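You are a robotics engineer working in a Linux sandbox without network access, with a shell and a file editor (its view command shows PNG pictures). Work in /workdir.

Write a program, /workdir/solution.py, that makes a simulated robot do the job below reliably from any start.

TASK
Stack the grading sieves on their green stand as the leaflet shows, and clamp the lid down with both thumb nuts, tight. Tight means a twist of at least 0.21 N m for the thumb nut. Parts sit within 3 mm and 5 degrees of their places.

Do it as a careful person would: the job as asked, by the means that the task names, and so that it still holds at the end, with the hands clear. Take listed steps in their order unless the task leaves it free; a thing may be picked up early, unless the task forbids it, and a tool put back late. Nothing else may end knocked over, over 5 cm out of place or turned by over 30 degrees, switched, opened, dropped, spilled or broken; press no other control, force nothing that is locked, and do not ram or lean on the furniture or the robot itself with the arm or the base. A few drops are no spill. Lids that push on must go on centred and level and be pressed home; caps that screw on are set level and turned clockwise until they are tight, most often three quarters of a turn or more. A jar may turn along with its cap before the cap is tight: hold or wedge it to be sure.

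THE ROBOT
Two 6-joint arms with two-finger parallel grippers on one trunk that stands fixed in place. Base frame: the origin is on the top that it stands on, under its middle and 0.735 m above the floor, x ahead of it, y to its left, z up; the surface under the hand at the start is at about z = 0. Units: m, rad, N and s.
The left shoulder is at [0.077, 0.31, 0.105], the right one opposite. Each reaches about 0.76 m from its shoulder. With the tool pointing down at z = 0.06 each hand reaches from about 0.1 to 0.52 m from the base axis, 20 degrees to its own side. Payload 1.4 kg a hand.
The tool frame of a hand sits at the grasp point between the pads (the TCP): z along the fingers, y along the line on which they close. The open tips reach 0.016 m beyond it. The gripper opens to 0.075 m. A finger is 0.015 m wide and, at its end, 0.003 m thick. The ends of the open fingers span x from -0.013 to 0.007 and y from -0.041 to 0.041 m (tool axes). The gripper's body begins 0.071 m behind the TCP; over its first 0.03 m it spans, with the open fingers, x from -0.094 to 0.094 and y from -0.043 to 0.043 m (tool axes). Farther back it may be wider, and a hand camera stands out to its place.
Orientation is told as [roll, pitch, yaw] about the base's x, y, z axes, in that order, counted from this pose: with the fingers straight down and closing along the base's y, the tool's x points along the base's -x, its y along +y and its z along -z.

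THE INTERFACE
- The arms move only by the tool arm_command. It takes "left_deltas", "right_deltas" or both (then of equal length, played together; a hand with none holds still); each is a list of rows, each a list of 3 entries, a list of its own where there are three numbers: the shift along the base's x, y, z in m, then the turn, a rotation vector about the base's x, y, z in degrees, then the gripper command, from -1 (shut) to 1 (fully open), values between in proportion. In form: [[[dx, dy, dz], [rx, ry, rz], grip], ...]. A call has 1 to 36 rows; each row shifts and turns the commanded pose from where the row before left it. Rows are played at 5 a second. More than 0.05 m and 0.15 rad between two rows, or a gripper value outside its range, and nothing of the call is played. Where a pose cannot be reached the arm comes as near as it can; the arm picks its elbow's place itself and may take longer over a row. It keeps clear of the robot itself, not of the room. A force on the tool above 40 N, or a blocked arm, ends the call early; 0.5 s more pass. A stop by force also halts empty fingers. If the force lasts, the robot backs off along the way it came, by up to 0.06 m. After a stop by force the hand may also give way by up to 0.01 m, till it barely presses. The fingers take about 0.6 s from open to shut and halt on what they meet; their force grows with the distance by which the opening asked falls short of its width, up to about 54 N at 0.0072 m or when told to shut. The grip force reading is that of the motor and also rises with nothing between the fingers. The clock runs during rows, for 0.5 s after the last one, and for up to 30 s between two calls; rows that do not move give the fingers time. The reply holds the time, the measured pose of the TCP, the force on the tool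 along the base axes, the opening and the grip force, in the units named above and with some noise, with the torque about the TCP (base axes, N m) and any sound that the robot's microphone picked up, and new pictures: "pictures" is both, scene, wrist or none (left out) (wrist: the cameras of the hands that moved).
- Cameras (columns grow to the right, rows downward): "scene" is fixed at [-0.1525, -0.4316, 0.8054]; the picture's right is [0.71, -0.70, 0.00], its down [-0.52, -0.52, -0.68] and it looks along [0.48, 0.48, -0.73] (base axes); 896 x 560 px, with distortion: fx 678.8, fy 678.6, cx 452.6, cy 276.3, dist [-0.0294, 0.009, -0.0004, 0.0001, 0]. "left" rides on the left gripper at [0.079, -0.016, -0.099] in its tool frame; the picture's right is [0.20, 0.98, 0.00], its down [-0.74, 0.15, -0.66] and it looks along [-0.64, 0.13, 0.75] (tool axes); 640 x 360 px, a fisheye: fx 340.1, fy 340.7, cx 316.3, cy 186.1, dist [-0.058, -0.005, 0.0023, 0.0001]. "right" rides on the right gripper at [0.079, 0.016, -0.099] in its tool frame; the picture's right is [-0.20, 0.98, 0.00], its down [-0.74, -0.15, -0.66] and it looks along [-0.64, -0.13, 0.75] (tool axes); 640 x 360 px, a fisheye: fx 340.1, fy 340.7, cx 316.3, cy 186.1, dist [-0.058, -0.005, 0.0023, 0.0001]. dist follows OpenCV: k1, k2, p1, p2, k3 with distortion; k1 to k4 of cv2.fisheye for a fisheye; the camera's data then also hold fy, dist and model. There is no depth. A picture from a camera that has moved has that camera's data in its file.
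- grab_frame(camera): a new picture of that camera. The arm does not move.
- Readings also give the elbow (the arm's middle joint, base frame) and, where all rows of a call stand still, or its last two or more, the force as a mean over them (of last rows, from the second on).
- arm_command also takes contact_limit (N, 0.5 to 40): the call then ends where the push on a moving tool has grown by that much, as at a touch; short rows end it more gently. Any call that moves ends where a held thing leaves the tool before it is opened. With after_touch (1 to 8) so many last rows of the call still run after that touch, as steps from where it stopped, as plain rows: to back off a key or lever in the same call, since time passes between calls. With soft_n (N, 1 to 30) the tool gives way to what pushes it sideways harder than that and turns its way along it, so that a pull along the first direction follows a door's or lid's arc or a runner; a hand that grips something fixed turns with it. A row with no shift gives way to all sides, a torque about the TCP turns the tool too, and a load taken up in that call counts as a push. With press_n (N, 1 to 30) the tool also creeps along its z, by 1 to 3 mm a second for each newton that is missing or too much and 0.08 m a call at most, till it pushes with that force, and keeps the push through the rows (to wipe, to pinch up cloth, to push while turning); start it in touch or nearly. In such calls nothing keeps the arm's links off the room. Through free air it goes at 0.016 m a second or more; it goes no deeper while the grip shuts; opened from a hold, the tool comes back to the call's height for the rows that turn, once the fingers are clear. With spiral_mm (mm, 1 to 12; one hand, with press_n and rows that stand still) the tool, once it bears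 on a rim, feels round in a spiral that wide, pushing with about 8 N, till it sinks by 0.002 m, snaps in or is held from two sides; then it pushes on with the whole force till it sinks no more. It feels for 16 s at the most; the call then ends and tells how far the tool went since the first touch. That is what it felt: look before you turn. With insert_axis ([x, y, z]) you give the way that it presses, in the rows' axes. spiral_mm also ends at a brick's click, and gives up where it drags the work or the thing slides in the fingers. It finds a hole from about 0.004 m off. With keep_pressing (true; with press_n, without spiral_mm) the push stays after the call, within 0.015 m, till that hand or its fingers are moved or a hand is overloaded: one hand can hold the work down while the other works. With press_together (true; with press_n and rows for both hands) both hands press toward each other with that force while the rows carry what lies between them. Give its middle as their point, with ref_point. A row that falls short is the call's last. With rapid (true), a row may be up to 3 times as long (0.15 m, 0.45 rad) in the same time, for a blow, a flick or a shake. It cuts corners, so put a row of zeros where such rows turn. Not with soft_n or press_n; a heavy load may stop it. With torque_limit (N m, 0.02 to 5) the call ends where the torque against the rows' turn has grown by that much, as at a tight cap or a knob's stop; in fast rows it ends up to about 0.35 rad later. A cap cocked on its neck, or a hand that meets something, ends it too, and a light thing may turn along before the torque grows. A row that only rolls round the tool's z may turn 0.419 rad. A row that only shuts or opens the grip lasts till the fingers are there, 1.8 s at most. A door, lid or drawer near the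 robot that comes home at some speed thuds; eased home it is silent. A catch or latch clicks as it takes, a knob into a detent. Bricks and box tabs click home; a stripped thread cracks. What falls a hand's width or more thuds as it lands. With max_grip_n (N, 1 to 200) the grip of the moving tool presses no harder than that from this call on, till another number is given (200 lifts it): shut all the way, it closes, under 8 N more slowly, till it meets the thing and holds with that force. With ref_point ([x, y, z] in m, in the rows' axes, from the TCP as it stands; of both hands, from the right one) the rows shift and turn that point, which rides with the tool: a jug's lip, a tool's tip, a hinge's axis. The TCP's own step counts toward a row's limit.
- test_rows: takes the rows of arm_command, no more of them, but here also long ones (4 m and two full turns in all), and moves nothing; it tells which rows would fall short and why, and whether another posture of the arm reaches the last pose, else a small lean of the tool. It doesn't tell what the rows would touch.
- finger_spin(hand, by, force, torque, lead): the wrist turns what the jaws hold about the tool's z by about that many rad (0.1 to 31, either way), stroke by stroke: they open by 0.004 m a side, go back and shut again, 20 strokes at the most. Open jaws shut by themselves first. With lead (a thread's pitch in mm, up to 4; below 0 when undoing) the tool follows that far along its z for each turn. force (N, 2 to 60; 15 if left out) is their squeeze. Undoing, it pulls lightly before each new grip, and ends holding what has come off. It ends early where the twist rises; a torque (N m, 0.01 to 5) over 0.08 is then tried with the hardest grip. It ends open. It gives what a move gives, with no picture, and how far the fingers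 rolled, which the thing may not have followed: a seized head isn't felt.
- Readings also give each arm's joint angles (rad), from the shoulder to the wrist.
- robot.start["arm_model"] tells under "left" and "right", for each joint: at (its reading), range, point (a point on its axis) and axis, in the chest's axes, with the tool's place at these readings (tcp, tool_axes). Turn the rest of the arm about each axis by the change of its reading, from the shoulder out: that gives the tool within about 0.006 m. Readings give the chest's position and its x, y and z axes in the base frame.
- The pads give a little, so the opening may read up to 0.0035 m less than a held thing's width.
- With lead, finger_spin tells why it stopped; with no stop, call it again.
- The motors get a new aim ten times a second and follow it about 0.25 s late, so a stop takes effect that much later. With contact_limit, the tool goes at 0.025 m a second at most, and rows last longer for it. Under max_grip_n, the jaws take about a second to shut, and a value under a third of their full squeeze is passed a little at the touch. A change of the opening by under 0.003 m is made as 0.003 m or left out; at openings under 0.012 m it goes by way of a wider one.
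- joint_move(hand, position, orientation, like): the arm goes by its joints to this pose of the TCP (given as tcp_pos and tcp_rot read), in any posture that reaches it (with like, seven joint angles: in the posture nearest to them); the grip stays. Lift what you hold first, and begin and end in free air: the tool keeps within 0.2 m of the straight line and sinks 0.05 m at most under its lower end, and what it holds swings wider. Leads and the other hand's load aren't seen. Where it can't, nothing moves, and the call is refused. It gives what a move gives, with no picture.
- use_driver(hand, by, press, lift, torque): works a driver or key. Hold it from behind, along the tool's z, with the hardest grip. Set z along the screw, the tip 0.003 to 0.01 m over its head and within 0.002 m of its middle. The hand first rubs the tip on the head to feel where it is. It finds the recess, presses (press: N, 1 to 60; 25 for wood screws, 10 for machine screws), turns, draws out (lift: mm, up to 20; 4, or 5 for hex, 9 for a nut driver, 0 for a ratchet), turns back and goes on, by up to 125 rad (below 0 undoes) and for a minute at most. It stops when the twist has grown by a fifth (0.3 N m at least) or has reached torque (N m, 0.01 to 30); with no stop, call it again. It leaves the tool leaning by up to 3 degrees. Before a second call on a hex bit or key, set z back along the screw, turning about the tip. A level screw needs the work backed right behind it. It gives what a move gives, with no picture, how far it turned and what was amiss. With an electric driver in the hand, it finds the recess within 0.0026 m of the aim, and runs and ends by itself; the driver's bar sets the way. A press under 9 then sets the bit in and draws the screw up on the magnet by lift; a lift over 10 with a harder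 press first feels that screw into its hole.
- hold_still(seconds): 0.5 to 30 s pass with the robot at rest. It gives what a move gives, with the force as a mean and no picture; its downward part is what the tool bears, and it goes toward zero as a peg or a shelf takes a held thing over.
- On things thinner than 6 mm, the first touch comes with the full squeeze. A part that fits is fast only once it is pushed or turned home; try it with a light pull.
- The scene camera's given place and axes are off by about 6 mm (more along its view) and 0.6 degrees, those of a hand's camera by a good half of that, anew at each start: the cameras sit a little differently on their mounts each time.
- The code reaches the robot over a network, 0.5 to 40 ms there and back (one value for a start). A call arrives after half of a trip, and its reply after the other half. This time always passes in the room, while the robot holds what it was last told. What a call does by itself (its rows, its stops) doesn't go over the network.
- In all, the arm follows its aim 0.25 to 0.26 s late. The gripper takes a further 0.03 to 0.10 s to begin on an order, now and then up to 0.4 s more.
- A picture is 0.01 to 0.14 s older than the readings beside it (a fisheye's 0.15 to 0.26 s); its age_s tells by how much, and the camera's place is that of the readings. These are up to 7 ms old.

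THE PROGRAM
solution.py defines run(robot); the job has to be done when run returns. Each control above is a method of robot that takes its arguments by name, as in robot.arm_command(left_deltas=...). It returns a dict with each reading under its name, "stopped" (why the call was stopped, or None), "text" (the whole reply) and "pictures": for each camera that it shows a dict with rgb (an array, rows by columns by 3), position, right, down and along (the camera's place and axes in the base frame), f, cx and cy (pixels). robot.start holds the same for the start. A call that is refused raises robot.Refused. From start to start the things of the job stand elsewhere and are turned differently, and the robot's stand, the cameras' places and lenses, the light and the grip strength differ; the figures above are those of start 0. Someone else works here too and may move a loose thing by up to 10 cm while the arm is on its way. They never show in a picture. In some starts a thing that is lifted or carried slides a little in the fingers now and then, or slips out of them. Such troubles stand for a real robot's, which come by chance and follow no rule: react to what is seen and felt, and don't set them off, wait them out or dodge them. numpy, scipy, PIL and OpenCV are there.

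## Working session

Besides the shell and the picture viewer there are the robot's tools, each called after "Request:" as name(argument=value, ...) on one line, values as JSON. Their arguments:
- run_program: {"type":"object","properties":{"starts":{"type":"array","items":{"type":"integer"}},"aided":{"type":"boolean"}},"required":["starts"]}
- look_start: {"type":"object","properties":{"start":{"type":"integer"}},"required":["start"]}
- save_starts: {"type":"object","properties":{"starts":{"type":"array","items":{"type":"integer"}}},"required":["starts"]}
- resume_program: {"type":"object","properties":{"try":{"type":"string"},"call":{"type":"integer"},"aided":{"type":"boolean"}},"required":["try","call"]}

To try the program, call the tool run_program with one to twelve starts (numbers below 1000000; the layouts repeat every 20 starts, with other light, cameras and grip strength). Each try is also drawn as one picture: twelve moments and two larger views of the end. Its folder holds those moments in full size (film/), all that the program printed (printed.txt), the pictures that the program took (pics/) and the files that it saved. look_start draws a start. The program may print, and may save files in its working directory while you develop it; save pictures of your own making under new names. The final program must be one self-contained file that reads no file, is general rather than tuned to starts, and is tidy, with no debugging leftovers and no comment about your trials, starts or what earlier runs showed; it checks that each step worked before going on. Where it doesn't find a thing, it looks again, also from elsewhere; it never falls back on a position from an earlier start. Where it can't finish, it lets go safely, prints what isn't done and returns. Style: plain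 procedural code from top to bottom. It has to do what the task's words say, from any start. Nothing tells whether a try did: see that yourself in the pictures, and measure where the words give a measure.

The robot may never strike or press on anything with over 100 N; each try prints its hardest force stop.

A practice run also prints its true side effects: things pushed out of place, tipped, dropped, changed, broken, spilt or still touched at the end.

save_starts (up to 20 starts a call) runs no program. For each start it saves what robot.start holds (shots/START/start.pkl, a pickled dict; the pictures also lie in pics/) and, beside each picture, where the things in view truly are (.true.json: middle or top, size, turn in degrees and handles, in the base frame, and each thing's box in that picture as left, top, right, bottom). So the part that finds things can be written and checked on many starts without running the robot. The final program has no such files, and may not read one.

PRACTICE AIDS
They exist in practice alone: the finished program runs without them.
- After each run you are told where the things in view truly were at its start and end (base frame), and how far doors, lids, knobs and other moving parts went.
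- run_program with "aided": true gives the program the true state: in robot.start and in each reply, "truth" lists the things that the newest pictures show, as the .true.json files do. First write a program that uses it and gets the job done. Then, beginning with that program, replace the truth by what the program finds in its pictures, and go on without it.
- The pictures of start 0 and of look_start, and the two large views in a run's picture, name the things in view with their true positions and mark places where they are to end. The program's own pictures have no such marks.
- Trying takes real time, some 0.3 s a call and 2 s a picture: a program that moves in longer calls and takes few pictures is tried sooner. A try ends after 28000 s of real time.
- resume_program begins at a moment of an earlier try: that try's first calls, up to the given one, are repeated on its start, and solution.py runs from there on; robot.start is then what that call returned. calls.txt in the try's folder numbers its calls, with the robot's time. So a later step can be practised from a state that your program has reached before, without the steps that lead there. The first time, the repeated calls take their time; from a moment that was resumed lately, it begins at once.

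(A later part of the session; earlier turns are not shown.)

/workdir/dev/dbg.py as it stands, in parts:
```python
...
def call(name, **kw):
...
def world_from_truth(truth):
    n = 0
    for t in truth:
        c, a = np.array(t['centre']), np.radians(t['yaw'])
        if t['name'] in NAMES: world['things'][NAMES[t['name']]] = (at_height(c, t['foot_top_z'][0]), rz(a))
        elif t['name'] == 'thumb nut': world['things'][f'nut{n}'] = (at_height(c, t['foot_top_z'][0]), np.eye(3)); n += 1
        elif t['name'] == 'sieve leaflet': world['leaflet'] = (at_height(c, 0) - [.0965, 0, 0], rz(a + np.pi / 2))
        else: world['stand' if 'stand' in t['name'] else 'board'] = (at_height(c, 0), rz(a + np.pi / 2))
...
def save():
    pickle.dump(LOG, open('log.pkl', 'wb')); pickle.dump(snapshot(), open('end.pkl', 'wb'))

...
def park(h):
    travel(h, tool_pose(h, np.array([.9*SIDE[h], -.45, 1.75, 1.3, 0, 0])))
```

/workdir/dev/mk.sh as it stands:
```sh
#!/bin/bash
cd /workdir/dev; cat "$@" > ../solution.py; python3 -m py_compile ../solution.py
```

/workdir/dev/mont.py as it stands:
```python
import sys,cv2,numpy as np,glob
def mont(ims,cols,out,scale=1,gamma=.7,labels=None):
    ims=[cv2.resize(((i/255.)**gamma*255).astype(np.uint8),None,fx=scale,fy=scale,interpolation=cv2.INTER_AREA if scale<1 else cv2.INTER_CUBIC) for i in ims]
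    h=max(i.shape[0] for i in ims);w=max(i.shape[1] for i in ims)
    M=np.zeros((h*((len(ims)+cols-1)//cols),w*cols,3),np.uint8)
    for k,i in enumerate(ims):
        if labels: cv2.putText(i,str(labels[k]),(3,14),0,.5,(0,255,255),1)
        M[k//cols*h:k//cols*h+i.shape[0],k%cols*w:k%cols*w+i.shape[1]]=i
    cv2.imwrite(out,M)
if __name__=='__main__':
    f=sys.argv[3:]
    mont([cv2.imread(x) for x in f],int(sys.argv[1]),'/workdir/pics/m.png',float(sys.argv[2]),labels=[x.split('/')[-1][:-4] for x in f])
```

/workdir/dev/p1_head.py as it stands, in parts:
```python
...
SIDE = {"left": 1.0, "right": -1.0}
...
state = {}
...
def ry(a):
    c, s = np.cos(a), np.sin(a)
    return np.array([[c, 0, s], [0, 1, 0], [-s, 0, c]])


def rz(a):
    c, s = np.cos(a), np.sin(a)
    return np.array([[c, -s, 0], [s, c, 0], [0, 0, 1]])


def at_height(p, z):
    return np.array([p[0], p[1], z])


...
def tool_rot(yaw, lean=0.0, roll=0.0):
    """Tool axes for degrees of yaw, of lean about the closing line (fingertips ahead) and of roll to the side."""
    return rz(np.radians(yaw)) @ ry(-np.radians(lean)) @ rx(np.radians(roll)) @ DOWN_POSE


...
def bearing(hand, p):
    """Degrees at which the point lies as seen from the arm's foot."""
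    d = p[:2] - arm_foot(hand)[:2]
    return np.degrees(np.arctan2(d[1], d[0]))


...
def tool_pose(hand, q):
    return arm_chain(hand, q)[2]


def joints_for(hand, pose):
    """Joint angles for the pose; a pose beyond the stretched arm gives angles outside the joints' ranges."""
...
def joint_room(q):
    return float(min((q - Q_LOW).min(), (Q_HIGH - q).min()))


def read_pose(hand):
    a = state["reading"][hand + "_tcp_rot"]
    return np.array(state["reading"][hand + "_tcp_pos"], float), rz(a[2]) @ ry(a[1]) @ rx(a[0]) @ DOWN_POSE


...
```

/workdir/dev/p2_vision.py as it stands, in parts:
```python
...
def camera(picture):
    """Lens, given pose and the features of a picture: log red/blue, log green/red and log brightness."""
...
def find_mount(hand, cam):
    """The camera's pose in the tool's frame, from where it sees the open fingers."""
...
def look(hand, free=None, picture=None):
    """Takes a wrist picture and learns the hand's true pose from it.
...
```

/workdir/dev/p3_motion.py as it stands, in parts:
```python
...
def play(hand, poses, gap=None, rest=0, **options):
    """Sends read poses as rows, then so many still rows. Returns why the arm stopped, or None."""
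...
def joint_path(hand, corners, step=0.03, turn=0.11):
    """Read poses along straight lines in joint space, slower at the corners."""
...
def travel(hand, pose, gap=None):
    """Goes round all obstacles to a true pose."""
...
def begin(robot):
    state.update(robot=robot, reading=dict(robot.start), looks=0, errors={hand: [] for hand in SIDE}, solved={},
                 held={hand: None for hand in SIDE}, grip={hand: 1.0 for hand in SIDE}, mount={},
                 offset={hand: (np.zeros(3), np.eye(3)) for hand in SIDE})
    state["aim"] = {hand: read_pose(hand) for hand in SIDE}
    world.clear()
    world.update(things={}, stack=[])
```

```bash
cd /workdir/dev; cat p3_motion.py; cat p5_task.py; cat dbg.py
```

```text
# ---------------------------------------------------------------- clearance

def hand_balls(hand, gap, held):
    """Balls (x, y, z, radius in the tool's frame) that fill the gripper, its camera and what it holds."""
    finger = np.array([[4, 2, 12, 3], [2, 3, 4, 5], [-6, 2, 2, 4], [2, 4, -8, 6], [-14, 3, -9, 5], [0, 7, -22, 8], [-13, 6, -22, 8],
                       [-27, 4, -22, 7], [-2, 11, -38, 10], [-20, 10, -38, 10], [-40, 7, -38, 9], [-4, 13, -55, 12],
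                       [-29, 13, -55, 12], [-54, 12, -54, 13], [-74, 12, -63, 14], [-85, 12, -74, 13]]) * 1e-3
    finger = finger + [0, gap / 2, 0, 0]
    side = -SIDE[hand]
    body = [[x, y, -76, 13] for x in (-82, -56, -30, -4) for y in (-32, -11, 11, 32)]
    body += [[-44, 0, z, 32] for z in (-105, -135, -166)] + [[-80, 0, -105, 20]]
    body += [[86, 17 * side, -107, 20], [62, 13 * side, -112, 10], [42, 10 * side, -116, 10], [22, 7 * side, -120, 10], [2, 4 * side, -124, 10]]
    balls = [finger, finger * [1, -1, 1, 1], np.array(body) * 1e-3]
    if held:
        own = thing_balls(held[0])
        balls.append(np.c_[held[1][0] + own[:, :3] @ held[1][1].T, own[:, 3]])
    return np.vstack(balls)


def thing_balls(name):
    a = np.linspace(0, 2 * np.pi, 20, endpoint=False)
    ring = np.c_[np.cos(a), np.sin(a), 0 * a, 0 * a]
    if name in ORDER:
        return np.vstack([ring * (RIM_RADIUS - 0.008) + [0, 0, z, 0.008] for z in (0.008, 0.021, 0.034)])
    if name == "lid":
        bar = [[x * k, 0, 0.014, 0.011] for x in (0.058, 0.073) for k in (1, -1)]
        return np.vstack([ring * (RIM_RADIUS - 0.006) + [0, 0, 0.006, 0.006], bar, [[0, 0, 0.029, 0.014]]])
    return ring[::2] * 0.008 + [0, 0, 0.01, 0.008]


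def arm_balls(hand, q):
    points, axes, _ = arm_chain(hand, q)
    forearm = np.linspace(points[2] + 0.03 * UP, points[3], 6)
    upper = np.linspace(points[1], points[2], 6)
    motor = points[4] + np.outer([0.01, 0.05], axes[4])
    return np.c_[np.vstack([forearm, upper, motor]), [0.045] * 12 + [0.038] * 2]


def cylinder_gap(P, centre, radius, top, wall=None):
    side, above = np.hypot(P[:, 0] - centre[0], P[:, 1] - centre[1]) - radius, P[:, 2] - top
    if wall:
        side = np.abs(side + wall) - wall
    return np.hypot(np.maximum(side, 0), np.maximum(above, 0)) + np.minimum(np.maximum(side, above), 0)


def box_gap(P, pose, half, top):
    local = (P - pose[0]) @ pose[1]
    d = np.c_[np.abs(local[:, :2]) - half, local[:, 2] - top]
    return np.linalg.norm(np.maximum(d, 0), axis=1) + np.minimum(d.max(1), 0)


def gaps(balls, skip=()):
    """How far each ball is from the nearest thing in the room, leaving out those named."""
    P = balls[:, :3]
    found = [P[:, 2] + ("ground" in skip), np.hypot(P[:, 0], P[:, 1]) - 0.07]
    if "ground" not in skip:
        found.append(box_gap(P, world["board"], BOARD_HALF, BOARD_TOP))
    if "plate" not in skip:
        found.append(box_gap(P, world["stand"], PLATE_HALF, SEAT_TOP))
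    found += [cylinder_gap(P, rod_foot(k), ROD_RADIUS, ROD_TOP) for k in (1, -1) if k not in skip]
    sheet = world["leaflet"]
    slope = ry(np.arctan2(LEAFLET_LEAN, LEAFLET_TOP))
    found.append(box_gap(P, compose(sheet, (slope[:, 0] * 0.1, slope)), (0.1, LEAFLET_HALF), np.hypot(LEAFLET_LEAN, LEAFLET_TOP)))
    for name, pose in world["things"].items():
        if name in skip:
            continue
        if name in ORDER:
            found.append(cylinder_gap(P, pose[0], RIM_RADIUS, pose[0][2] + SIEVE_HEIGHT))
        elif name == "lid":
            found += [cylinder_gap(P, pose[0], RIM_RADIUS, pose[0][2] + LID_DISC), box_gap(P, pose, BAR_HALF, BAR_TOP),
                      cylinder_gap(P, pose[0], KNOB_RADIUS, pose[0][2] + KNOB_TOP)]
        else:
            found.append(np.linalg.norm(P - pose[0] - pose[1][:, 2] * 0.011, axis=1) - 0.016)
    return np.min(found, 0) - balls[:, 3]


def placed(balls, pose):
    return np.c_[pose[0] + balls[:, :3] @ pose[1].T, balls[:, 3]]


def clearance(hand, poses, gap, held=None, skip=()):
    """For each true pose of the tool, how far the arm and its load stay from everything else."""
    own = hand_balls(hand, gap, held)
    balls = np.array([np.vstack([placed(own, pose), arm_balls(hand, joints_for(hand, pose))]) for pose in poses])
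    room = gaps(balls.reshape(-1, 4), skip).reshape(len(poses), -1).min(1)
    other = "right" if hand == "left" else "left"
    pose = read_pose(other)
    rest = np.vstack([placed(hand_balls(other, 0.075, state["held"][other])[10::4], pose), arm_balls(other, joints_for(other, pose))])
    apart = np.linalg.norm(balls[:, ::3, None, :3] - rest[:, :3], axis=3) - balls[:, ::3, None, 3] - rest[:, 3]
    return np.minimum(room, apart.min((1, 2)) - 0.02)


# ---------------------------------------------------------------- moving

def call(name, **arguments):
    reply = getattr(state["robot"], name)(**arguments)
    state["reading"].update({key: value for key, value in reply.items() if key.startswith(("left_", "right_"))})
    return reply


def come_to_rest(hand):
    for _ in range(6):
        before = read_pose(hand)
        call("hold_still", seconds=0.5)
        moved = difference(read_pose(hand), before)
        if np.linalg.norm(moved[:3]) < 0.0006 and np.linalg.norm(moved[3:]) < 0.003:
            return


def still_picture(hand):
    """A wrist picture that fits the readings, although it is older than they are."""
    come_to_rest(hand)
    return call("grab_frame", camera=hand)["pictures"][hand]


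def play(hand, poses, gap=None, rest=0, **options):
    """Sends read poses as rows, then so many still rows. Returns why the arm stopped, or None."""
    if gap is not None:
        state["grip"][hand] = float(np.clip(gap / 0.0375 - 1, -1, 1))
    rows = []
    for pose in list(poses) + [poses[-1] if len(poses) else state["aim"][hand]] * rest:
        step = difference(pose, state["aim"][hand])
        parts = int(max(np.linalg.norm(step[:3]) / 0.045, np.linalg.norm(step[3:]) / 0.14)) + 1
        rows += [[(step[:3] / parts).tolist(), np.degrees(step[3:] / parts).tolist(), state["grip"][hand]]] * parts
        state["aim"][hand] = pose
    for i in range(0, len(rows), 36):
        reply = call("arm_command", **{hand + "_deltas": rows[i:i + 36]}, **options)
        if reply["stopped"]:
            state["aim"][hand] = read_pose(hand)
            return reply["stopped"]
    return None


def set_gap(hand, gap, **options):
    return play(hand, [], gap, 1, **options)


def straight(a, b, step=0.012, turn=0.07):
    d = difference(b, a)
    n = int(max(np.linalg.norm(d[:3]) / step, np.linalg.norm(d[3:]) / turn)) + 1
    return [nudged(a, d * (i + 1) / n) for i in range(n)]


def slide(hand, pose, step=0.012, **options):
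    """Moves in a straight line to a true pose."""
    return play(hand, straight(state["aim"][hand], as_read(hand, pose), step), **options)


def settle(hand, pose, within=0.0008, tries=5):
    """Corrects what friction leaves of the way to a true pose. Returns the distance that remains."""
    goal = as_read(hand, pose)
    for i in range(tries + 1):
        miss = difference(goal, read_pose(hand))
        if i == tries or (np.linalg.norm(miss[:3]) < within and np.linalg.norm(miss[3:]) < 8 * within):
            return np.linalg.norm(miss[:3])
        aim = nudged(state["aim"][hand], 0.8 * miss)
        lead = difference(aim, goal)
        lead *= min(1, 0.012 / (np.linalg.norm(lead[:3]) + 1e-9), 0.05 / (np.linalg.norm(lead[3:]) + 1e-9))
        play(hand, [nudged(goal, lead)], rest=2)


def joint_path(hand, corners, step=0.03, turn=0.11):
    """Read poses along straight lines in joint space, slower at the corners."""
    poses = []
    for a, b in zip(corners, corners[1:]):
        fine = [tool_pose(hand, a + (b - a) * t) for t in np.linspace(0, 1, 5)]
        moves = np.array([difference(p, q) for p, q in zip(fine, fine[1:])])
        n = int(4.8 * max(np.linalg.norm(moves[:, :3], axis=1).max() / step, np.linalg.norm(moves[:, 3:], axis=1).max() / turn)) + 1
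        t = np.arange(1, n + 1) / n
        poses += [tool_pose(hand, a + (b - a) * s) for s in t - 0.4 * np.sin(2 * np.pi * t) / (2 * np.pi)]
    return poses


def find_route(hand, start, goal, gap):
    """Corners of a way in joint space that keeps clear of everything, or None."""
    held = state["held"][hand]
    ends = [tool_pose(hand, q) for q in (start, goal)]
    errors = [hand_error(hand, pose)[0] for pose in ends]
    error = np.mean([np.r_[e[:3], pose[1].T @ e[3:]] for e, pose in zip(errors, ends)], 0)

    def room(qs):
        poses = [tool_pose(hand, q) for q in qs]
        return poses, clearance(hand, [(p + error[:3], R @ rot(error[3:])) for p, R in poses], gap, held)

    end_room = room([start, goal])[1]

    def passable(a, b):
        n = int(np.abs((b - a) * [1, 1, 1, 0.6, 0.5, 0.4]).sum() / 0.04) + 2
        poses, found = room([a + (b - a) * t for t in np.linspace(0, 1, n)])
        wanted = np.min([[0.022] * n] + [[r - 0.003 + 0.15 * np.linalg.norm(p - end[0]) for p, _ in poses] for r, end in zip(end_room, ends)], 0)
        return (found >= wanted).all()

    if passable(start, goal):
        return [start, goal]
    reached = [[[start]], [[goal]]]
    for i in range(500):
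        mine, theirs = reached[i % 2], reached[1 - i % 2]
        way = mine[0] if i < 60 or chance.random() < 0.4 else mine[chance.integers(len(mine))]
        q = way[-1] + (theirs[0][0] - way[-1]) * chance.random() * chance.choice([0, 0.5, 1])
        q = q + chance.normal(size=6) * [0.1, 0.1, 0.1, 0.15, 0.08, 0.15] + np.array([0, -0.45, 0, 0.1, 0, 0]) * chance.random()
        q[2] -= 0.4 * chance.random()
        q = np.clip(q, Q_LOW + 0.03, Q_HIGH - 0.03)
        if room([q])[1][0] < 0.022 or not passable(way[-1], q):
            continue
        mine.append(way + [q])
        for other in [theirs[0]] + sorted(theirs[1:], key=lambda w: np.abs(w[-1] - q).sum())[:2]:
            if passable(q, other[-1]):
                route = mine[-1] + other[::-1]
                return route[::-1] if i % 2 else route
    return None


def travel(hand, pose, gap=None):
    """Goes round all obstacles to a true pose."""
    start = np.clip(joints_for(hand, state["aim"][hand]), Q_LOW, Q_HIGH)
    goal = joints_for(hand, as_read(hand, pose))
    route = joint_room(goal) > -0.05 and find_route(hand, start, np.clip(goal, Q_LOW + 0.005, Q_HIGH - 0.005), max(opening(hand), gap or 0))
    if not route:
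        raise GiveUp(f"the {hand} arm has no free way to {np.round(pose[0], 3)}")
    return play(hand, joint_path(hand, route), gap)


def reachable(hand, pose, room=0.04):
    return joint_room(joints_for(hand, as_read(hand, pose))) > room


def begin(robot):
    state.update(robot=robot, reading=dict(robot.start), looks=0, errors={hand: [] for hand in SIDE}, solved={},
                 held={hand: None for hand in SIDE}, grip={hand: 1.0 for hand in SIDE}, mount={},
                 offset={hand: (np.zeros(3), np.eye(3)) for hand in SIDE})
    state["aim"] = {hand: read_pose(hand) for hand in SIDE}
    world.clear()
    world.update(things={}, stack=[])


# ---------------------------------------------------------------- choosing grips

def rating(hand, poses, gap, skip=()):
    """How well these true poses suit: 1 with ample room in the joints and around the arm, under 0.3 if too tight."""
    room = min(joint_room(joints_for(hand, compose(pose, state["offset"][hand]))) for pose in poses)
    if room < 0.06:
        return room
    own = hand_balls(hand, gap, None)
    balls = np.array([np.vstack([placed(own, pose), arm_balls(hand, joints_for(hand, pose))]) for pose in poses])
    wanted = np.minimum(0.003 + 0.17 * np.linalg.norm(balls[0, :, :3] - poses[0][0], axis=1), 0.03)
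    leeway = (gaps(balls.reshape(-1, 4), skip).reshape(len(poses), -1) / wanted).min()
    return min(room / 0.2, leeway, 1) + 0.1 * min(room, 0.6) + 0.05 * min(leeway, 2)


def best_yaw(hand, poses_for, gap, skip, step=10):
    """The rating and the yaw of the best among the moves poses_for(yaw)."""
    return max((rating(hand, poses_for(yaw), gap, skip), yaw) for yaw in range(-180, 180, step))


def wall_grip(foot, yaw, lean, side):
    """The tool's pose for pinching the wall of a sieve that lies on that side of the fingers."""
    R = tool_rot(yaw, lean)
    return foot + UP * (SIEVE_HEIGHT - 0.004) + R @ [0.0025, -side * WALL_RADIUS, 0], R


def with_lift(pose, height):
    return [pose, shifted(pose, UP * height)]


def way_in(pose):
    """From a place on the stand back to where the way in between the rods begins."""
    return [pose] + [shifted(pose, world["stand"][1] @ [-x, 0, 0.032]) for x in (0, 0.035, 0.07, 0.105)]


def next_seat():
    return at_height(world["stand"][0], SEAT_FLOOR + len(world["stack"]) * SIEVE_PITCH)


def plan_sieve(name, target):
    """The best way to bring a sieve to the target: rating, hand, lean, side, yaw to pick up and yaw to put down."""
    plans = []
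    for hand in SIDE:
        for lean, liking in ((30, 0.0), (38, -0.15), (20, -0.05)):
            for side in (1, -1):
                pick = best_yaw(hand, lambda yaw: with_lift(wall_grip(world["things"][name][0], yaw, lean, side), 0.045), 0.04, [name])
                if pick[0] > 0.3:
                    put = best_yaw(hand, lambda yaw: way_in(wall_grip(target, yaw, lean, side)), 0.02, [name])
                    plans.append((min(pick[0], put[0]) + liking + 0.05 * (hand == "left"), hand, lean, side, pick[1], put[1]))
    return max(plans, default=(-1,))


def knob_grip(foot, yaw, lean):
    R = tool_rot(yaw, lean)
    return foot + UP * (KNOB_TOP - 0.005) + R @ [0.002, 0, 0], R


def yaw_of(R):
    return np.degrees(np.arctan2(R[1, 0], R[0, 0]))


def plan_lid():
    """The best way to bring the lid onto the rods: rating, hand, lean, yaw to pick up and yaw to put down."""
    lid, seat, plans = world["things"]["lid"], next_seat(), []
    turn = yaw_of(world["stand"][1]) + 90 - yaw_of(lid[1])
    for hand in SIDE:
        for lean, liking in ((30, 0.0), (38, -0.1), (23, -0.05)):
            for yaw in range(-90, 91, 10):
                put = rating(hand, way_in(knob_grip(seat, yaw, lean))[:4], 0.04, ["lid"])
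                for pick_yaw in (yaw - turn, yaw - turn + 180) if put > 0.3 else ():
                    pick = rating(hand, with_lift(knob_grip(lid[0], pick_yaw, lean), 0.05), 0.05, ["lid"])
                    plans.append((min(pick, put) + liking - abs(yaw) / 300, hand, lean, pick_yaw, yaw))
    return max(plans, default=(-1,))


def nut_grip(nut, yaw, lean):
    """The tool's pose for holding a nut's head with the fingertips; yaw and lean count in the nut's axes."""
    R = nut[1] @ tool_rot(yaw, lean)
    return nut[0] + nut[1][:, 2] * (HUB_HEIGHT + NUT_HEIGHT) / 2 - R @ [0.002, 0, 0.009], R


import pickle, copy, traceback, time
np.set_printoptions(precision=4, suppress=True, linewidth=200)
LOG = []
_call, _look = call, look
def call(name, **kw):
    r = _call(name, **kw)
    state['ncall'] = state.get('ncall', 0) + (name != 'grab_frame')
    if r.get('truth'): state['truth'] = {**state.get('truth', {}), **{t['name'] + ('' if t['name'] != 'thumb nut' else str(i)): t for i, t in enumerate(r['truth'])}}; state['truth_now'] = r['truth']
    if r.get('pictures'): state['pic'] = r['pictures']
    if r.get('stopped'): print('   STOP', name, r['stopped'])
    for l in r.get('text', '').split('\n'):
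        if 'sound' in l or 'hear' in l: print('   SOUND', state['ncall'], l)
    if 't' in r: state['t'] = r['t']
    state['reply'] = r
    return r
def snapshot():
    return copy.deepcopy(({k: v for k, v in state.items() if k not in ('robot', 'reading', 'pic', 'reply', 'truth', 'truth_now', 'scene')}, {k: v for k, v in state['reading'].items() if k.startswith(('left_', 'right_'))}, world))
def overlay(cam, pose, edges, solids=(), scale=1.5):
    im = cv2.resize(((cam['rgb'][..., ::-1] / 255.) ** .75 * 255).astype(np.uint8), None, fx=scale, fy=scale, interpolation=cv2.INTER_CUBIC)
    for e in edges.values():
        for u in project(cam, pose, edge_places(pose[0], e)[~hidden(pose[0], edge_places(pose[0], e), solids)]):
            if np.abs(u).max() < 3000: cv2.circle(im, tuple(np.round(((u + .5) * scale - .5) * 16).astype(int)), 10, (0, 255, 0), -1, cv2.LINE_AA, 4)
    return im
def look(hand, free=None, picture=None, **kw):
    picture = picture or still_picture(hand)
    snap = snapshot(); before = true_pose(hand)
    fit = _look(hand, free, picture, **kw)
    n = len(LOG)
    LOG.append(dict(hand=hand, free=free, kw=kw, pic={**picture, 'rgb': cv2.imencode('.png', picture['rgb'])[1]}, snap=snap, truth=state.get('truth_now'), x=fit['x'], poses=fit['poses'], tool=fit['tool'], seen=fit['seen'], ncall=state.get('ncall')))
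    d = difference(fit['tool'], before)
    print(f"   look{n} c{state.get('ncall')} {hand[0]} {'ok' if fit['located'] else 'LOST'} d", np.round(d[:3] * 1e3, 1), np.round(np.degrees(d[3:]), 1), 'sd', np.round(np.sqrt(np.diag(fit['cov'])[:3]) * 1e3, 1), ' '.join(f'{k}:{a}/{b:.2f}' for k, (a, b) in fit['seen'].items() if a), *[f"| {k} {np.round(fit['poses'][k][0] * 1e3, 1)} tilt {tilt_of(fit['poses'][k][1]):.1f}" for k in free or {}])
    cv2.imwrite(f'look{n:03d}.jpg', overlay(fit['cam'], *fit['model'](fit['x'])), [1, 88])
    return fit
def show(hand, tag=''):
    r = state['reading']; p, R = true_pose(hand); d = difference(read_pose(hand), state['aim'][hand])
    print(tag, 'c%s' % state.get('ncall'), 'p', np.round(p * 1e3, 1), 'lag', np.round(d[:3] * 1e3, 1), np.round(np.degrees(d[3:]), 1), 'F', r[hand + '_contact_force'], 'T', r[hand + '_wrist_torque'], 'open', r[hand + '_opening'], r[hand + '_finger_force'])
NAMES = {'catch pan': 'pan', 'fine sieve': 'fine', 'medium sieve': 'medium', 'coarse sieve': 'coarse', 'clamp lid': 'lid'}
def world_from_truth(truth):
    n = 0
    for t in truth:
        c, a = np.array(t['centre']), np.radians(t['yaw'])
        if t['name'] in NAMES: world['things'][NAMES[t['name']]] = (at_height(c, t['foot_top_z'][0]), rz(a))
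        elif t['name'] == 'thumb nut': world['things'][f'nut{n}'] = (at_height(c, t['foot_top_z'][0]), np.eye(3)); n += 1
        elif t['name'] == 'sieve leaflet': world['leaflet'] = (at_height(c, 0) - [.0965, 0, 0], rz(a + np.pi / 2))
        else: world['stand' if 'stand' in t['name'] else 'board'] = (at_height(c, 0), rz(a + np.pi / 2))
def tell(*names):
    r = call('grab_frame', camera='scene')
    for t in r.get('truth', []):
        if any(n in t['name'] for n in names): print('   TRUE', t['name'], t['centre'], 'yaw', t['yaw'], 'tilt', t['tilt'], t['foot_top_z'])
def save():
    pickle.dump(LOG, open('log.pkl', 'wb')); pickle.dump(snapshot(), open('end.pkl', 'wb'))

def resume(robot, path):
    s, r, w = pickle.load(open(path, 'rb'))
    begin(robot); state.update(s); state['reading'].update(r); state['reading'].update({k: v for k, v in robot.start.items() if k.startswith(('left_', 'right_'))}); world.update(w)
def park(h):
    travel(h, tool_pose(h, np.array([.9*SIDE[h], -.45, 1.75, 1.3, 0, 0])))
```

```bash
cd /workdir/dev; for f in e4.py e5.py e6.py e7.py e8.py e9.py t9.py t14.py ol.py replay.py; do echo "#### $f"; cat $f; done
```

```text
#### e4.py

def park(h):
    travel(h, tool_pose(h, np.array([.9*SIDE[h], -.45, 1.75, 1.3, 0, 0])))

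def stack_try(name):
    seat = next_seat()
    pl = plan_sieve(name, seat); print(name, pl)
    _, h, lean, side, yaw_pick, yaw_place = pl
    park('left' if h == 'right' else 'right')
    T = world['things'][name]
    g = wall_grip(T[0], yaw_pick, lean, side)
    travel(h, shifted(g, UP * .06), .04)
    f = look(h, {name: [.004, .004, 0, 0, 0, 0]}); T = world['things'][name] = f['poses'][name]
    g = wall_grip(T[0], yaw_pick, lean, side)
    slide(h, shifted(g, UP * .025)); slide(h, g); settle(h, g); show(h, 'at grasp')
    f = look(h, {name: [.002, .002, 0, 0, 0, 0]})
    set_gap(h, 0); show(h, 'shut'); tell(name)
    state['held'][h] = (name, compose(invert(true_pose(h)), world['things'].pop(name)))
    slide(h, shifted(g, UP * .05)); show(h, 'lifted')
    def relook():
        f = look(h, {name: [.003, .003, .003, .06, .06, 0]}); state['held'][h] = (name, compose(invert(f['tool']), f['poses'][name]))
    relook(); tell(name)
    def goal(up):
        R = tool_rot(yaw_place, lean); ax = R @ state['held'][h][1][1][:, 2]
        R = rot(np.cross(ax, UP)) @ R
        return seat + UP * up - R @ state['held'][h][1][0], R
    travel(h, way_in(goal(0))[-1]); relook(); slide(h, goal(.032)); relook()
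    slide(h, goal(.012)); settle(h, goal(.012)); relook(); settle(h, goal(.012)); show(h, 'hover'); tell(name)
    for up in (.008, .004, 0, -.004, -.008):
        play(h, [shifted(state['aim'][h], -UP * .004)], rest=2); show(h, up)
    relook(); tell(name)
    set_gap(h, .02); state['held'][h] = None
    world['things'][name] = (seat, np.eye(3)); world['stack'].append(name)
    p, R = true_pose(h)
    slide(h, (p + UP * .035, R)); look(h, {name: [.002, .002, .003, .03, .03, 0]}); tell(name, 'stand')

def run(robot):
    begin(robot); world_from_truth(robot.start['truth'])
    try:
        for h in SIDE:
            state['mount'][h], q = find_mount(h, camera(robot.start['pictures'][h])); print(h, state['mount'][h][0], q)
        h = 'right'
        travel(h, (np.array([.26, -.15, .16]), tool_rot(30, 12))); look(h)
        park(h)
        h = 'left'
        travel(h, (np.array([.26, .27, .2]), tool_rot(-40, 12))); look(h)
        for name in ORDER: stack_try(name)
        park('left'); park('right')
    except Exception: traceback.print_exc(file=__import__('sys').stdout)
    save()
#### e5.py

def run(robot):
    resume(robot, '/workdir/runs/007_start0/end.pkl')
    for n,k in enumerate(world['stack']): world['things'][k]=(np.array([.3925,.096,.027+.034*n]),np.eye(3))
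    try:
        pl = plan_lid(); print(pl)
        _, h, lean, yaw_pick, yaw_place = pl
        name = 'lid'; T = world['things'][name]; seat = next_seat()
        g = knob_grip(T[0], yaw_pick, lean)
        travel(h, shifted(g, UP * .06), .05)
        f = look(h, {name: [.004, .004, 0, 0, 0, .05]}); T = world['things'][name] = f['poses'][name]
        g = knob_grip(T[0], yaw_pick, lean)
        slide(h, shifted(g, UP * .025)); f = look(h, {name: [.002, .002, 0, 0, 0, .02]}); slide(h, g); settle(h, g); show(h, 'at grasp')
        f = look(h, {name: [.002, .002, 0, 0, 0, .02]})
        set_gap(h, 0); show(h, 'shut'); tell(name)
        state['held'][h] = (name, compose(invert(true_pose(h)), world['things'].pop(name)))
        slide(h, shifted(g, UP * .05)); show(h, 'lifted')
        def relook():
            f = look(h, {name: [.002, .002, .002, .03, .03, .03]}); state['held'][h] = (name, compose(invert(f['tool']), f['poses'][name])); print('      yaw', yaw_of(f['poses'][name][1]), 'inhand', state['held'][h][1][0])
        relook(); tell(name)
        def goal(up):
            now = tool_rot(yaw_place, lean) @ state['held'][h][1][1]
            R = world['stand'][1] @ rz(np.pi / 2 * np.sign(now[1, 0]))
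            return compose((seat + UP * up, R), invert(state['held'][h][1]))
        travel(h, shifted(goal(.036), [-.07, 0, 0])); relook(); tell(name)
        slide(h, goal(.034)); relook(); settle(h, goal(.026)); relook(); settle(h, goal(.026)); relook(); show(h, 'hover'); tell(name)
        for up in range(9):
            play(h, [shifted(state['aim'][h], -UP * .004)], rest=2); show(h, up)
        relook(); tell(name)
    except Exception: traceback.print_exc(file=__import__('sys').stdout)
    save()
#### e6.py

def run(robot):
    resume(robot, '/workdir/runs/008_start0/end.pkl')
    try:
        h = 'left'; lean = 33
        set_gap(h, .045); state['held'][h] = None
        world['things']['lid'] = (next_seat(), rz(-np.pi/2)); world['stack'].append('lid')
        p, R = true_pose(h); slide(h, (p + [-.02, 0.01, .035], R)); look(h); tell('lid')
        name = 'nut1'; T = world['things'][name]; print(T[0])
        r, yaw = best_yaw(h, lambda y: with_lift(nut_grip(T, y, lean), .05), .05, [name]); print(r, yaw)
        g = nut_grip(T, yaw, lean)
        travel(h, shifted(g, UP * .05), .05)
        f = look(h, {name: [.004, .004, 0, 0, 0, 0]}); T = world['things'][name] = f['poses'][name]
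        g = nut_grip(T, yaw, lean)
        slide(h, shifted(g, UP * .015)); settle(h, shifted(g, UP * .015)); f = look(h, {name: [.002, .002, 0, 0, 0, 0]}); T = world['things'][name] = f['poses'][name]
        g = nut_grip(T, yaw, lean); slide(h, g); settle(h, g); show(h, 'at grasp')
        f = look(h, {name: [.002, .002, 0, 0, 0, 0]})
        set_gap(h, 0); show(h, 'shut'); tell('nut')
        state['held'][h] = (name, compose(invert(true_pose(h)), world['things'].pop(name)))
        slide(h, shifted(g, UP * .05)); show(h, 'lifted')
        def relook():
            f = look(h, {name: [.002, .002, .002, .03, .03, 0]}); state['held'][h] = (name, compose(invert(f['tool']), f['poses'][name])); print('      inhand', state['held'][h][1][0])
        relook(); tell('nut')
        k = 1; top = at_height(rod_foot(k), ROD_TOP)
        def goal(up, yaw=20):
            R = tool_rot(yaw, lean); ax = R @ state['held'][h][1][1][:, 2]
            R = rot(np.cross(ax, UP)) @ R
            return top + UP * up - R @ state['held'][h][1][0], R
        travel(h, shifted(goal(.02), [-.03, 0, 0])); relook(); tell('nut')
        slide(h, goal(.012)); relook(); settle(h, goal(.003), .0005); relook(); settle(h, goal(.003), .0005); relook(); show(h, 'hover'); tell('nut')
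        for up in range(6):
            play(h, [shifted(state['aim'][h], -UP * .003)], rest=2); show(h, up)
        relook(); tell('nut')
    except Exception: traceback.print_exc(file=__import__('sys').stdout)
    save()
#### e7.py

def about(pose, axis_point, deg):
    R = rz(np.radians(deg))
    return axis_point + R @ (pose[0] - axis_point), R @ pose[1]

def run(robot):
    resume(robot, '/workdir/runs/009_start0/end.pkl')
    try:
        h = 'left'; name = 'nut1'; k = 1; top = at_height(rod_foot(k), ROD_TOP); lean = 33
        def relook():
            f = look(h, {name: [.002, .002, .002, .03, .03, 0]}); state['held'][h] = (name, compose(invert(f['tool']), f['poses'][name])); print('      inhand', state['held'][h][1][0])
        def goal(up, yaw=20):
            R = tool_rot(yaw, lean); ax = R @ state['held'][h][1][1][:, 2]
            R = rot(np.cross(ax, UP)) @ R
            return top + UP * up - R @ state['held'][h][1][0], R
        def nut(): 
            p = compose(true_pose(h), state['held'][h][1]); return np.round((p[0] - top) * 1e3, 1), round(tilt_of(p[1]), 1)
        def tr():
            t = [t for t in call('grab_frame', camera='scene')['truth'] if 'nut' in t['name'] and t['centre'][2] > .1][0]
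            r = state['reading']; d = difference(read_pose(h), state['aim'][h])
            print(*nut(), t['centre'], t['yaw'], t['tilt'], t['foot_top_z'], 'lag', np.round(d[:3] * 1e3, 1), np.round(np.degrees(d[3:]), 1), r[h + '_contact_force'], r[h + '_wrist_torque'], r[h + '_opening'])
        play(h, [shifted(state['aim'][h], UP * .016)], rest=2)
        settle(h, goal(.002), .0004); relook()
        g = shifted(goal(.0015), np.array([-1.3, -.1, 0]) * 1e-3)
        settle(h, g, .0004, 6); aim = state['aim'][h]
        for i in range(1, 7):
            play(h, [shifted(aim, -UP * .003 * i)], rest=2); tr()
        relook()
        aim = state['aim'][h]
        axis = aim[0] + true_pose(h)[1] @ state['held'][h][1][0]
        for i in range(1, 10):
            play(h, [about(aim, axis, -10 * i + 5), about(aim, axis, -10 * i)], rest=1); tr()
        relook()
        set_gap(h, .04); tr()
        call('hold_still', seconds=1.); tr()
    except Exception: traceback.print_exc(file=__import__('sys').stdout)
    save()
#### e8.py

def run(robot):
    resume(robot, '/workdir/runs/013_start0/end.pkl')
    try:
        h = 'left'; name = 'nut1'; k = 1; lean = 33
        state['held'][h] = None
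        world['things'][name] = (at_height(rod_foot(k), .187), np.eye(3))
        def grip(yaw): return nut_grip(world['things'][name], yaw, lean)
        def arc(a, b): return [as_read(h, grip(y)) for y in np.linspace(a, b, int(abs(a - b) / 7.5) + 2)[1:]]
        def tr(tag=''):
            r = state['reading']; d = difference(read_pose(h), state['aim'][h])
            t = [t for t in call('grab_frame', camera='scene')['truth'] if 'nut' in t['name'] and t['centre'][2] > .1][0]
            print(tag, state['ncall'], t['centre'], t['yaw'], t['tilt'], t['foot_top_z'], 'lag', np.round(d[:3] * 1e3, 1), np.round(np.degrees(d[3:]), 1), r[h + '_contact_force'], r[h + '_wrist_torque'], r[h + '_opening'], r[h + '_finger_force'])
        def see():
            f = look(h, {name: [.001, .001, .002, 0, 0, 0]}); world['things'][name] = (at_height(rod_foot(k), f['poses'][name][0][2]), np.eye(3))
        set_gap(h, .045)
        last = -70
        for y in (-65, -37, -9, 20):
            play(h, arc(last, y)); last = y; settle(h, grip(y)); see()
        for i in range(30):
            settle(h, grip(20), .001, 2)
            set_gap(h, 0, max_grip_n=15)
            stop = play(h, arc(20, -65), torque_limit=.2); tr(f'end {i}')
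            if stop: print(state['reply']['text']); break
            set_gap(h, .045)
            play(h, arc(-65, 20))
            if i % 3 == 2: see()
    except Exception: traceback.print_exc(file=__import__('sys').stdout)
    save()
#### e9.py

def run(robot):
    resume(robot, '/workdir/runs/015_start0/end.pkl')
    try:
        h = 'left'; name = 'nut1'; k = 1; lean = 33
        def grip(yaw): return nut_grip(world['things'][name], yaw, lean)
        def arc(a, b): return [as_read(h, grip(y)) for y in np.linspace(a, b, int(abs(a - b) / 7.5) + 2)[1:]]
        def tr(tag=''):
            r = state['reading']; d = difference(read_pose(h), state['aim'][h])
            T = call('grab_frame', camera='scene')['truth']
            t = [t for t in T if 'nut' in t['name'] and t['centre'][2] > .1][0]
            l = [t for t in T if 'lid' in t['name']][0]; s = [t for t in T if 'stand' in t['name']][0]
            print(tag, t['yaw'], t['foot_top_z'], 'lid', l['tilt'], 'stand', s['yaw'], s['centre'], 'lag', np.round(d[:3] * 1e3, 1), np.round(np.degrees(d[3:]), 1), r[h + '_contact_force'], r[h + '_wrist_torque'], r[h + '_opening'], r[h + '_finger_force'])
        for i in range(3):
            set_gap(h, .045); tr()
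            play(h, arc(-55, 15)); settle(h, grip(15)); tr()
            set_gap(h, 0, max_grip_n=200); tr()
            for y in range(5, -66, -10):
                play(h, arc(y + 10, y), rest=2); tr(y)
    except Exception: traceback.print_exc(file=__import__('sys').stdout)
    save()
#### t9.py
exec(open('/workdir/dev/ol.py').read())
class Rb: pass
def load(s):
    r=Rb(); r.start=pickle.load(open(f'/workdir/shots/{s}/start.pkl','rb')); begin(r)
    T={}
    for c in ['scene','left','right']:
        for t in json.load(open(f'/workdir/shots/{s}/pics/000_{c}.true.json'))['things']: T[(t['name'],tuple(t['centre']))]=t
    world['leaflet']=(np.array([.475,.05,0]),np.eye(3))
    world_from_truth(list(T.values())); return r
def wall_grip(foot, yaw, lean, side):
    R = tool_rot(yaw, lean)
    return foot + UP * (SIEVE_HEIGHT - 0.004) - side * WALL_RADIUS * R[:, 1], R
if __name__=='__main__':
  for s in map(int,sys.argv[1:]):
    load(s); print('start',s,world['stand'][0])
    for n,name in enumerate(ORDER):
        seat=at_height(world['stand'][0],PLATE_TOP+n*SIEVE_PITCH)
        for hand in SIDE:
            out=[]
            for lean in (0,10,20,30,40):
                for side in (1,-1):
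                    res=[]
                    for foot,up,gap in ((world['things'][name][0],.045,.04),(seat,.03,.02)):
                        best=(-1,0,0,0)
                        for yaw in range(-180,180,10):
                            g=wall_grip(foot,yaw,lean,side); P=[g,shifted(g,UP*up)]
                            jr=min(joint_room(joints_for(hand,p)) for p in P)
                            if jr<0.03: continue
                            c=clearance(hand,P,gap,None,(name,'arm','plate','ground')+tuple(world['stack'])).min()
                            sc=min(c/.025,jr/.25)
                            if sc>best[0]: best=(sc,yaw,round(c*1e3),round(jr,2))
                        res.append(best)
                    out.append((round(min(res[0][0],res[1][0]),2),lean,side,res[0][1:],res[1][1:]))
            out.sort(reverse=True)
            print('  ',name,hand,[tuple(float(v) if np.isscalar(v) else tuple(map(float,v)) for v in o) for o in out[:2]])
        world['things'][name]=(seat,np.eye(3)); world['stack'].append(name)
#### t14.py
exec(open('/workdir/dev/t9.py').read().split("def wall_grip")[0])
ims=[]
for s in range(20):
    r=load(s); cam=camera(r.start['pictures']['scene'])
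    world['stand']=(world['board'][0]+[.04,0,0],world['board'][1])
    def model(x):
        eye=nudged(cam['pose'],x); P={'board':world['board'],'stand':world['stand']}
        return eye,{a:e for k,p in P.items() for a,e in edges_of(eye[0],k,p).items()},[q for k,p in {**P,**world['things']}.items() for q in solids_of(k,p)]
    cov=np.diag([.007**2]*3+[.011**2]*3)
    f=best_fit(['board','plate'],cam,model,np.zeros(6),cov,lens_mask(cam),start=np.zeros(6),spread=cov)
    eye=nudged(cam['pose'],f['x'])
    F=lambda P: np.median(sample(cam['features'],project(cam,eye,P)),0)
    wood=F(world['board'][0]+np.c_[np.random.uniform(-.14,.14,300),np.random.uniform(-.39,.39,300),np.full(300,.009)])
    out=f"{s:2d} {agreement(f,['board','plate'])[1]:.2f} wood {np.round(wood,2)}"
    for k,p in sorted(world['things'].items()):
        if k in ORDER:
            c=F(ring_edge(p,.025,RIM_RADIUS,15,ANY,(in_sight(eye[0],p,.05)[0][0],1.))[:,:3])
        elif k=='lid': c=F(p[0][None]+[0,0,.033])
        else:
            c=F(ring_edge(p,.014,.009,15,ANY)[:,:3]); u=project(cam,eye,p[0]+[0,0,.01]).astype(int)
            ims.append(cv2.resize(cam['rgb'][max(u[1]-24,0):u[1]+24,max(u[0]-24,0):u[0]+24,::-1],(144,144),interpolation=cv2.INTER_CUBIC))
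        out+=f" {k[:3]} "+'%.2f,%.2f,%.1f'%tuple(c-wood)
    print(out)
mont(ims,10,'/workdir/pics/m.png',1)
#### ol.py
import sys,json,glob,os
for f in ('p1_head','p2_vision','p3_motion'): exec(open(f'/workdir/dev/{f}.py').read())
for f in ('p4_survey','p5_task'):
    if os.path.exists(f'/workdir/dev/{f}.py'): exec(open(f'/workdir/dev/{f}.py').read())
raw_look=look
exec(open('/workdir/dev/dbg.py').read())
from mont import mont
def loadpic(f):
    p=json.load(open(f[:-4]+'.json')); p['rgb']=cv2.imread(f)[...,::-1].copy(); return p
def loadlog(d):
    L=pickle.load(open(d+'/log.pkl','rb'))
    for e in L: e['pic']['rgb']=cv2.imdecode(e['pic']['rgb'],1)
    return L
def restore(e):
    s,r,w=copy.deepcopy(e['snap']);state.clear();state.update(s);state['reading']=r;world.clear();world.update(w)
def rundir(n): return glob.glob(f'/workdir/runs/{int(n):03d}_*')[0]
#### replay.py
exec(open('/workdir/dev/ol.py').read())
os.chdir('/workdir/pics')
L=loadlog(rundir(sys.argv[1]))
idx=list(map(int,sys.argv[2:])) or range(len(L))
for i in idx:
    e=L[i]; restore(e); state.setdefault('offset',{})
    if int(sys.argv[1])==7:
        for n,k in enumerate(world['stack']): world['things'][k]=(np.array([.3925,.096,.027+.034*n]),np.eye(3))
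    LOG[:]=[0]*i; t=time.time()
    look(e['hand'],e['free'],e['pic'],**e.get('kw',{}))
```

```bash
cd /workdir; ls shots/0/pics; cat shots/0/pics/*scene.true.json | head -c 3500; echo; ls shots/*/pics/*scene.png | head -3; python3 dev/mont.py 3 0.62 $(for s in 0 1 2 3 4 5 6 7 8; do ls shots/$s/pics/*scene.png; done)
```

```text
000_left.json
000_left.png
000_left.true.json
000_right.json
000_right.png
000_right.true.json
000_scene.json
000_scene.png
000_scene.true.json
{"time_s": 0.0, "things": [{"name": "catch pan", "centre": [0.281, -0.074, 0.03], "size": [0.101, 0.101, 0.042], "yaw": -90.0, "tilt": 0, "foot_top_z": [0.009, 0.051], "box": [462, 321, 537, 394]}, {"name": "fine sieve", "centre": [0.303, 0.426, 0.03], "size": [0.101, 0.101, 0.042], "yaw": 32.0, "tilt": 0, "foot_top_z": [0.009, 0.051], "box": [266, 161, 327, 214]}, {"name": "medium sieve", "centre": [0.337, -0.286, 0.03], "size": [0.101, 0.101, 0.042], "yaw": 20.0, "tilt": 0, "foot_top_z": [0.009, 0.051], "box": [623, 402, 695, 469]}, {"name": "coarse sieve", "centre": [0.281, 0.266, 0.03], "size": [0.101, 0.101, 0.042], "yaw": -90.0, "tilt": 0, "foot_top_z": [0.009, 0.051], "box": [312, 209, 377, 267]}, {"name": "clamp lid", "centre": [0.441, -0.109, 0.03], "size": [0.166, 0.101, 0.041], "yaw": -78.0, "tilt": 0, "foot_top_z": [0.009, 0.05], "box": [536, 284, 600, 337]}, {"name": "thumb nut", "centre": [0.488, 0.386, 0.018], "size": [0.03, 0.03, 0.018], "yaw": 18.0, "tilt": 0, "foot_top_z": [0.009, 0.027], "box": [383, 149, 399, 163]}, {"name": "thumb nut", "centre": [0.389, 0.248, 0.018], "size": [0.03, 0.03, 0.018], "yaw": -149.0, "tilt": 0, "foot_top_z": [0.009, 0.027], "box": [392, 208, 411, 224]}, {"name": "sieve work board", "centre": [0.351, 0.096, 0.005], "size": [0.8, 0.3, 0.009], "yaw": -90.0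, "tilt": 0, "foot_top_z": [0.0, 0.009], "box": [230, 135, 723, 518]}, {"name": "sieve stand", "centre": [0.391, 0.096, 0.101], "size": [0.18, 0.125, 0.184], "yaw": -90.0, "tilt": 0, "foot_top_z": [0.009, 0.194], "box": [401, 153, 533, 314]}, {"name": "sieve leaflet", "centre": [0.626, 0.029, 0.133], "size": [0.42, 0.193, 0.265], "yaw": -89.0, "tilt": 0, "foot_top_z": [0.0, 0.265], "box": [462, 23, 765, 313]}]}
shots/0/pics/000_scene.png
shots/1/pics/000_scene.png
shots/10/pics/000_scene.png
```

View /workdir/pics/m.png

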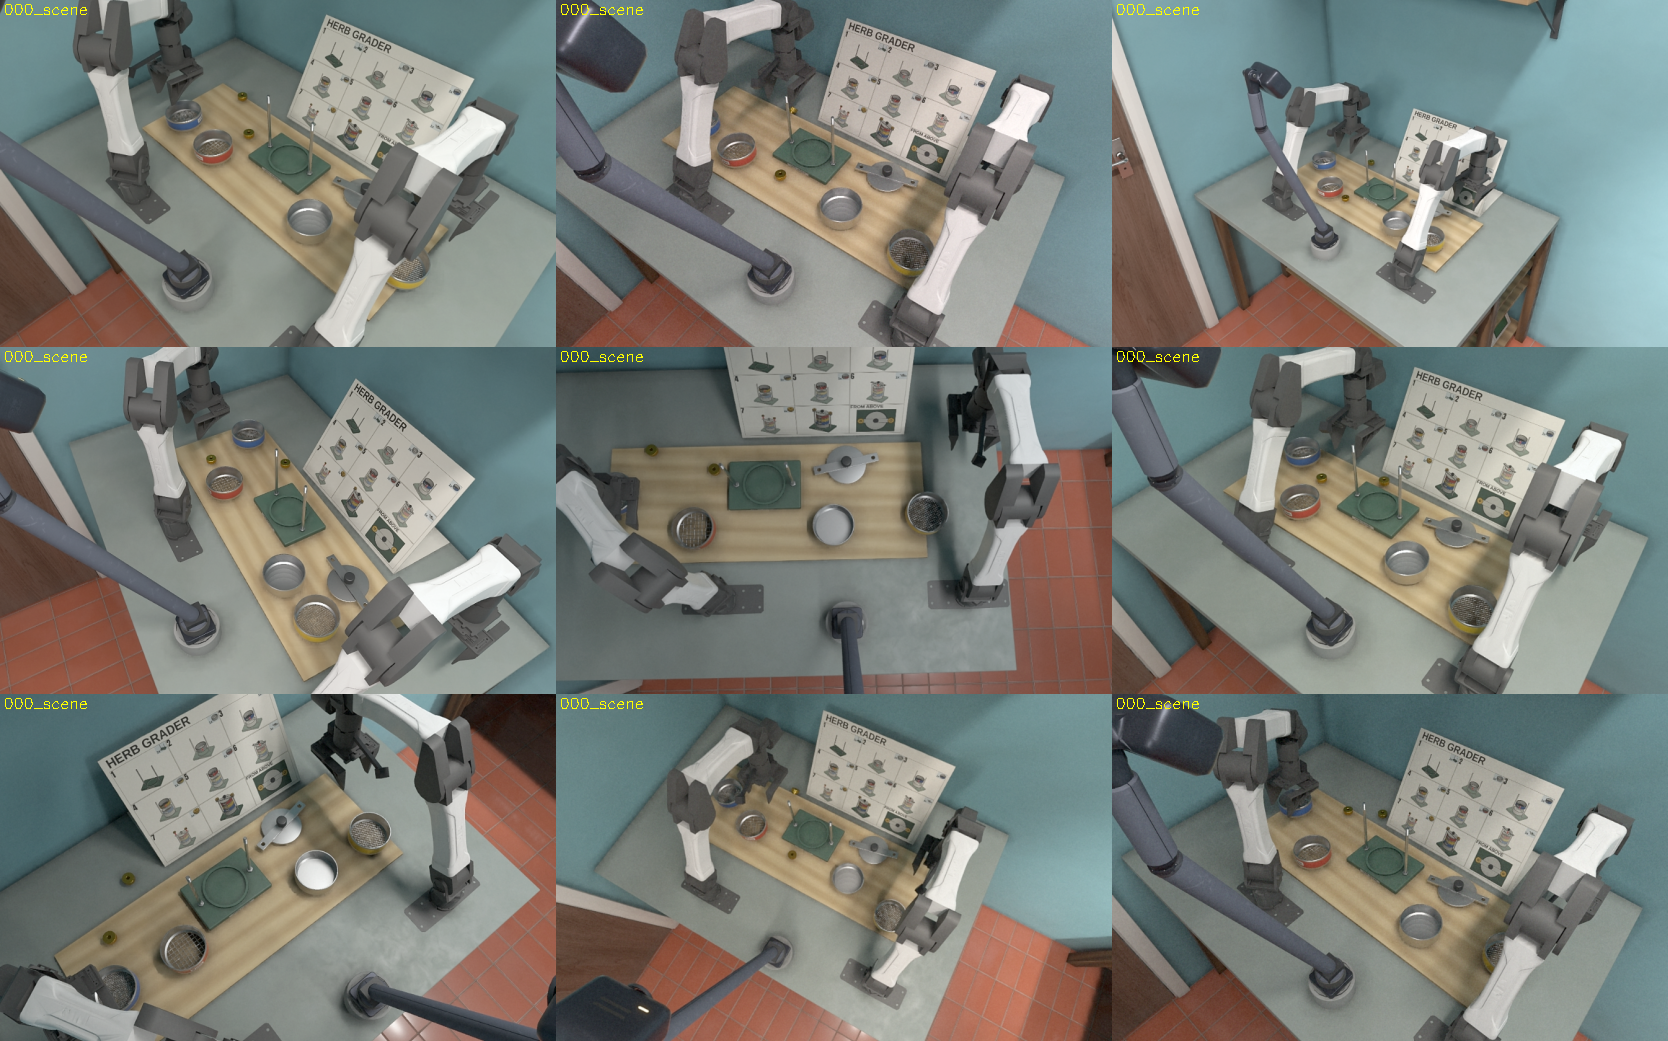

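```bash
cd /workdir/dev; cat > e10.py <<'EOF'

def rise(hand):
    p, R = read_pose(hand)
    poses = [(at_height(p, z), rz(np.radians(bearing(hand, p))) @ ry(-np.radians(30) * np.clip((z - .13) / .12, 0, 1)) @ rz(-np.radians(bearing(hand, p))) @ R) for z in np.linspace(p[2], .26, 7)[1:]]
    print(hand, p, 'room', [round(joint_room(joints_for(hand, q)), 2) for q in poses])
    play(hand, poses)
    play(hand, joint_path(hand, [joints_for(hand, poses[-1]), np.array([.9*SIDE[hand], -.45, 1.75, 1.3, 0, 0])]))

def run(robot):
    begin(robot); world_from_truth(robot.start['truth'])
    out = []
    try:
        for h in SIDE:
            state['mount'][h], q = find_mount(h, camera(robot.start['pictures'][h])); print(h, state['mount'][h][0], q)
        for h in SIDE: rise(h)
        r = call('grab_frame', camera='scene'); out.append((r['pictures']['scene'], r['truth']))
        world_from_truth(robot.start['truth'] + [t for t in r['truth'] if t['name'] not in [s['name'] for s in robot.start['truth']]])
        pickle.dump(out, open('scene.pkl', 'wb'))
        print(tool_pose('left', np.array([.9, -.45, 1.75, 1.3, 0, 0])))
        for h, p, yaw in (('right', [.2, -.25, .2], 20), ('left', [.22, .42, .2], -10), ('left', [.22, .3, .22], -30)):
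            travel(h, (np.array(p), tool_rot(yaw, 12))); look(h)
            if h == 'right': park(h)
    except Exception: traceback.print_exc(file=__import__('sys').stdout)
    save()
EOF
./mk.sh p1_head.py p2_vision.py p3_motion.py p5_task.py dbg.py e10.py
```

```text
(no output)
```

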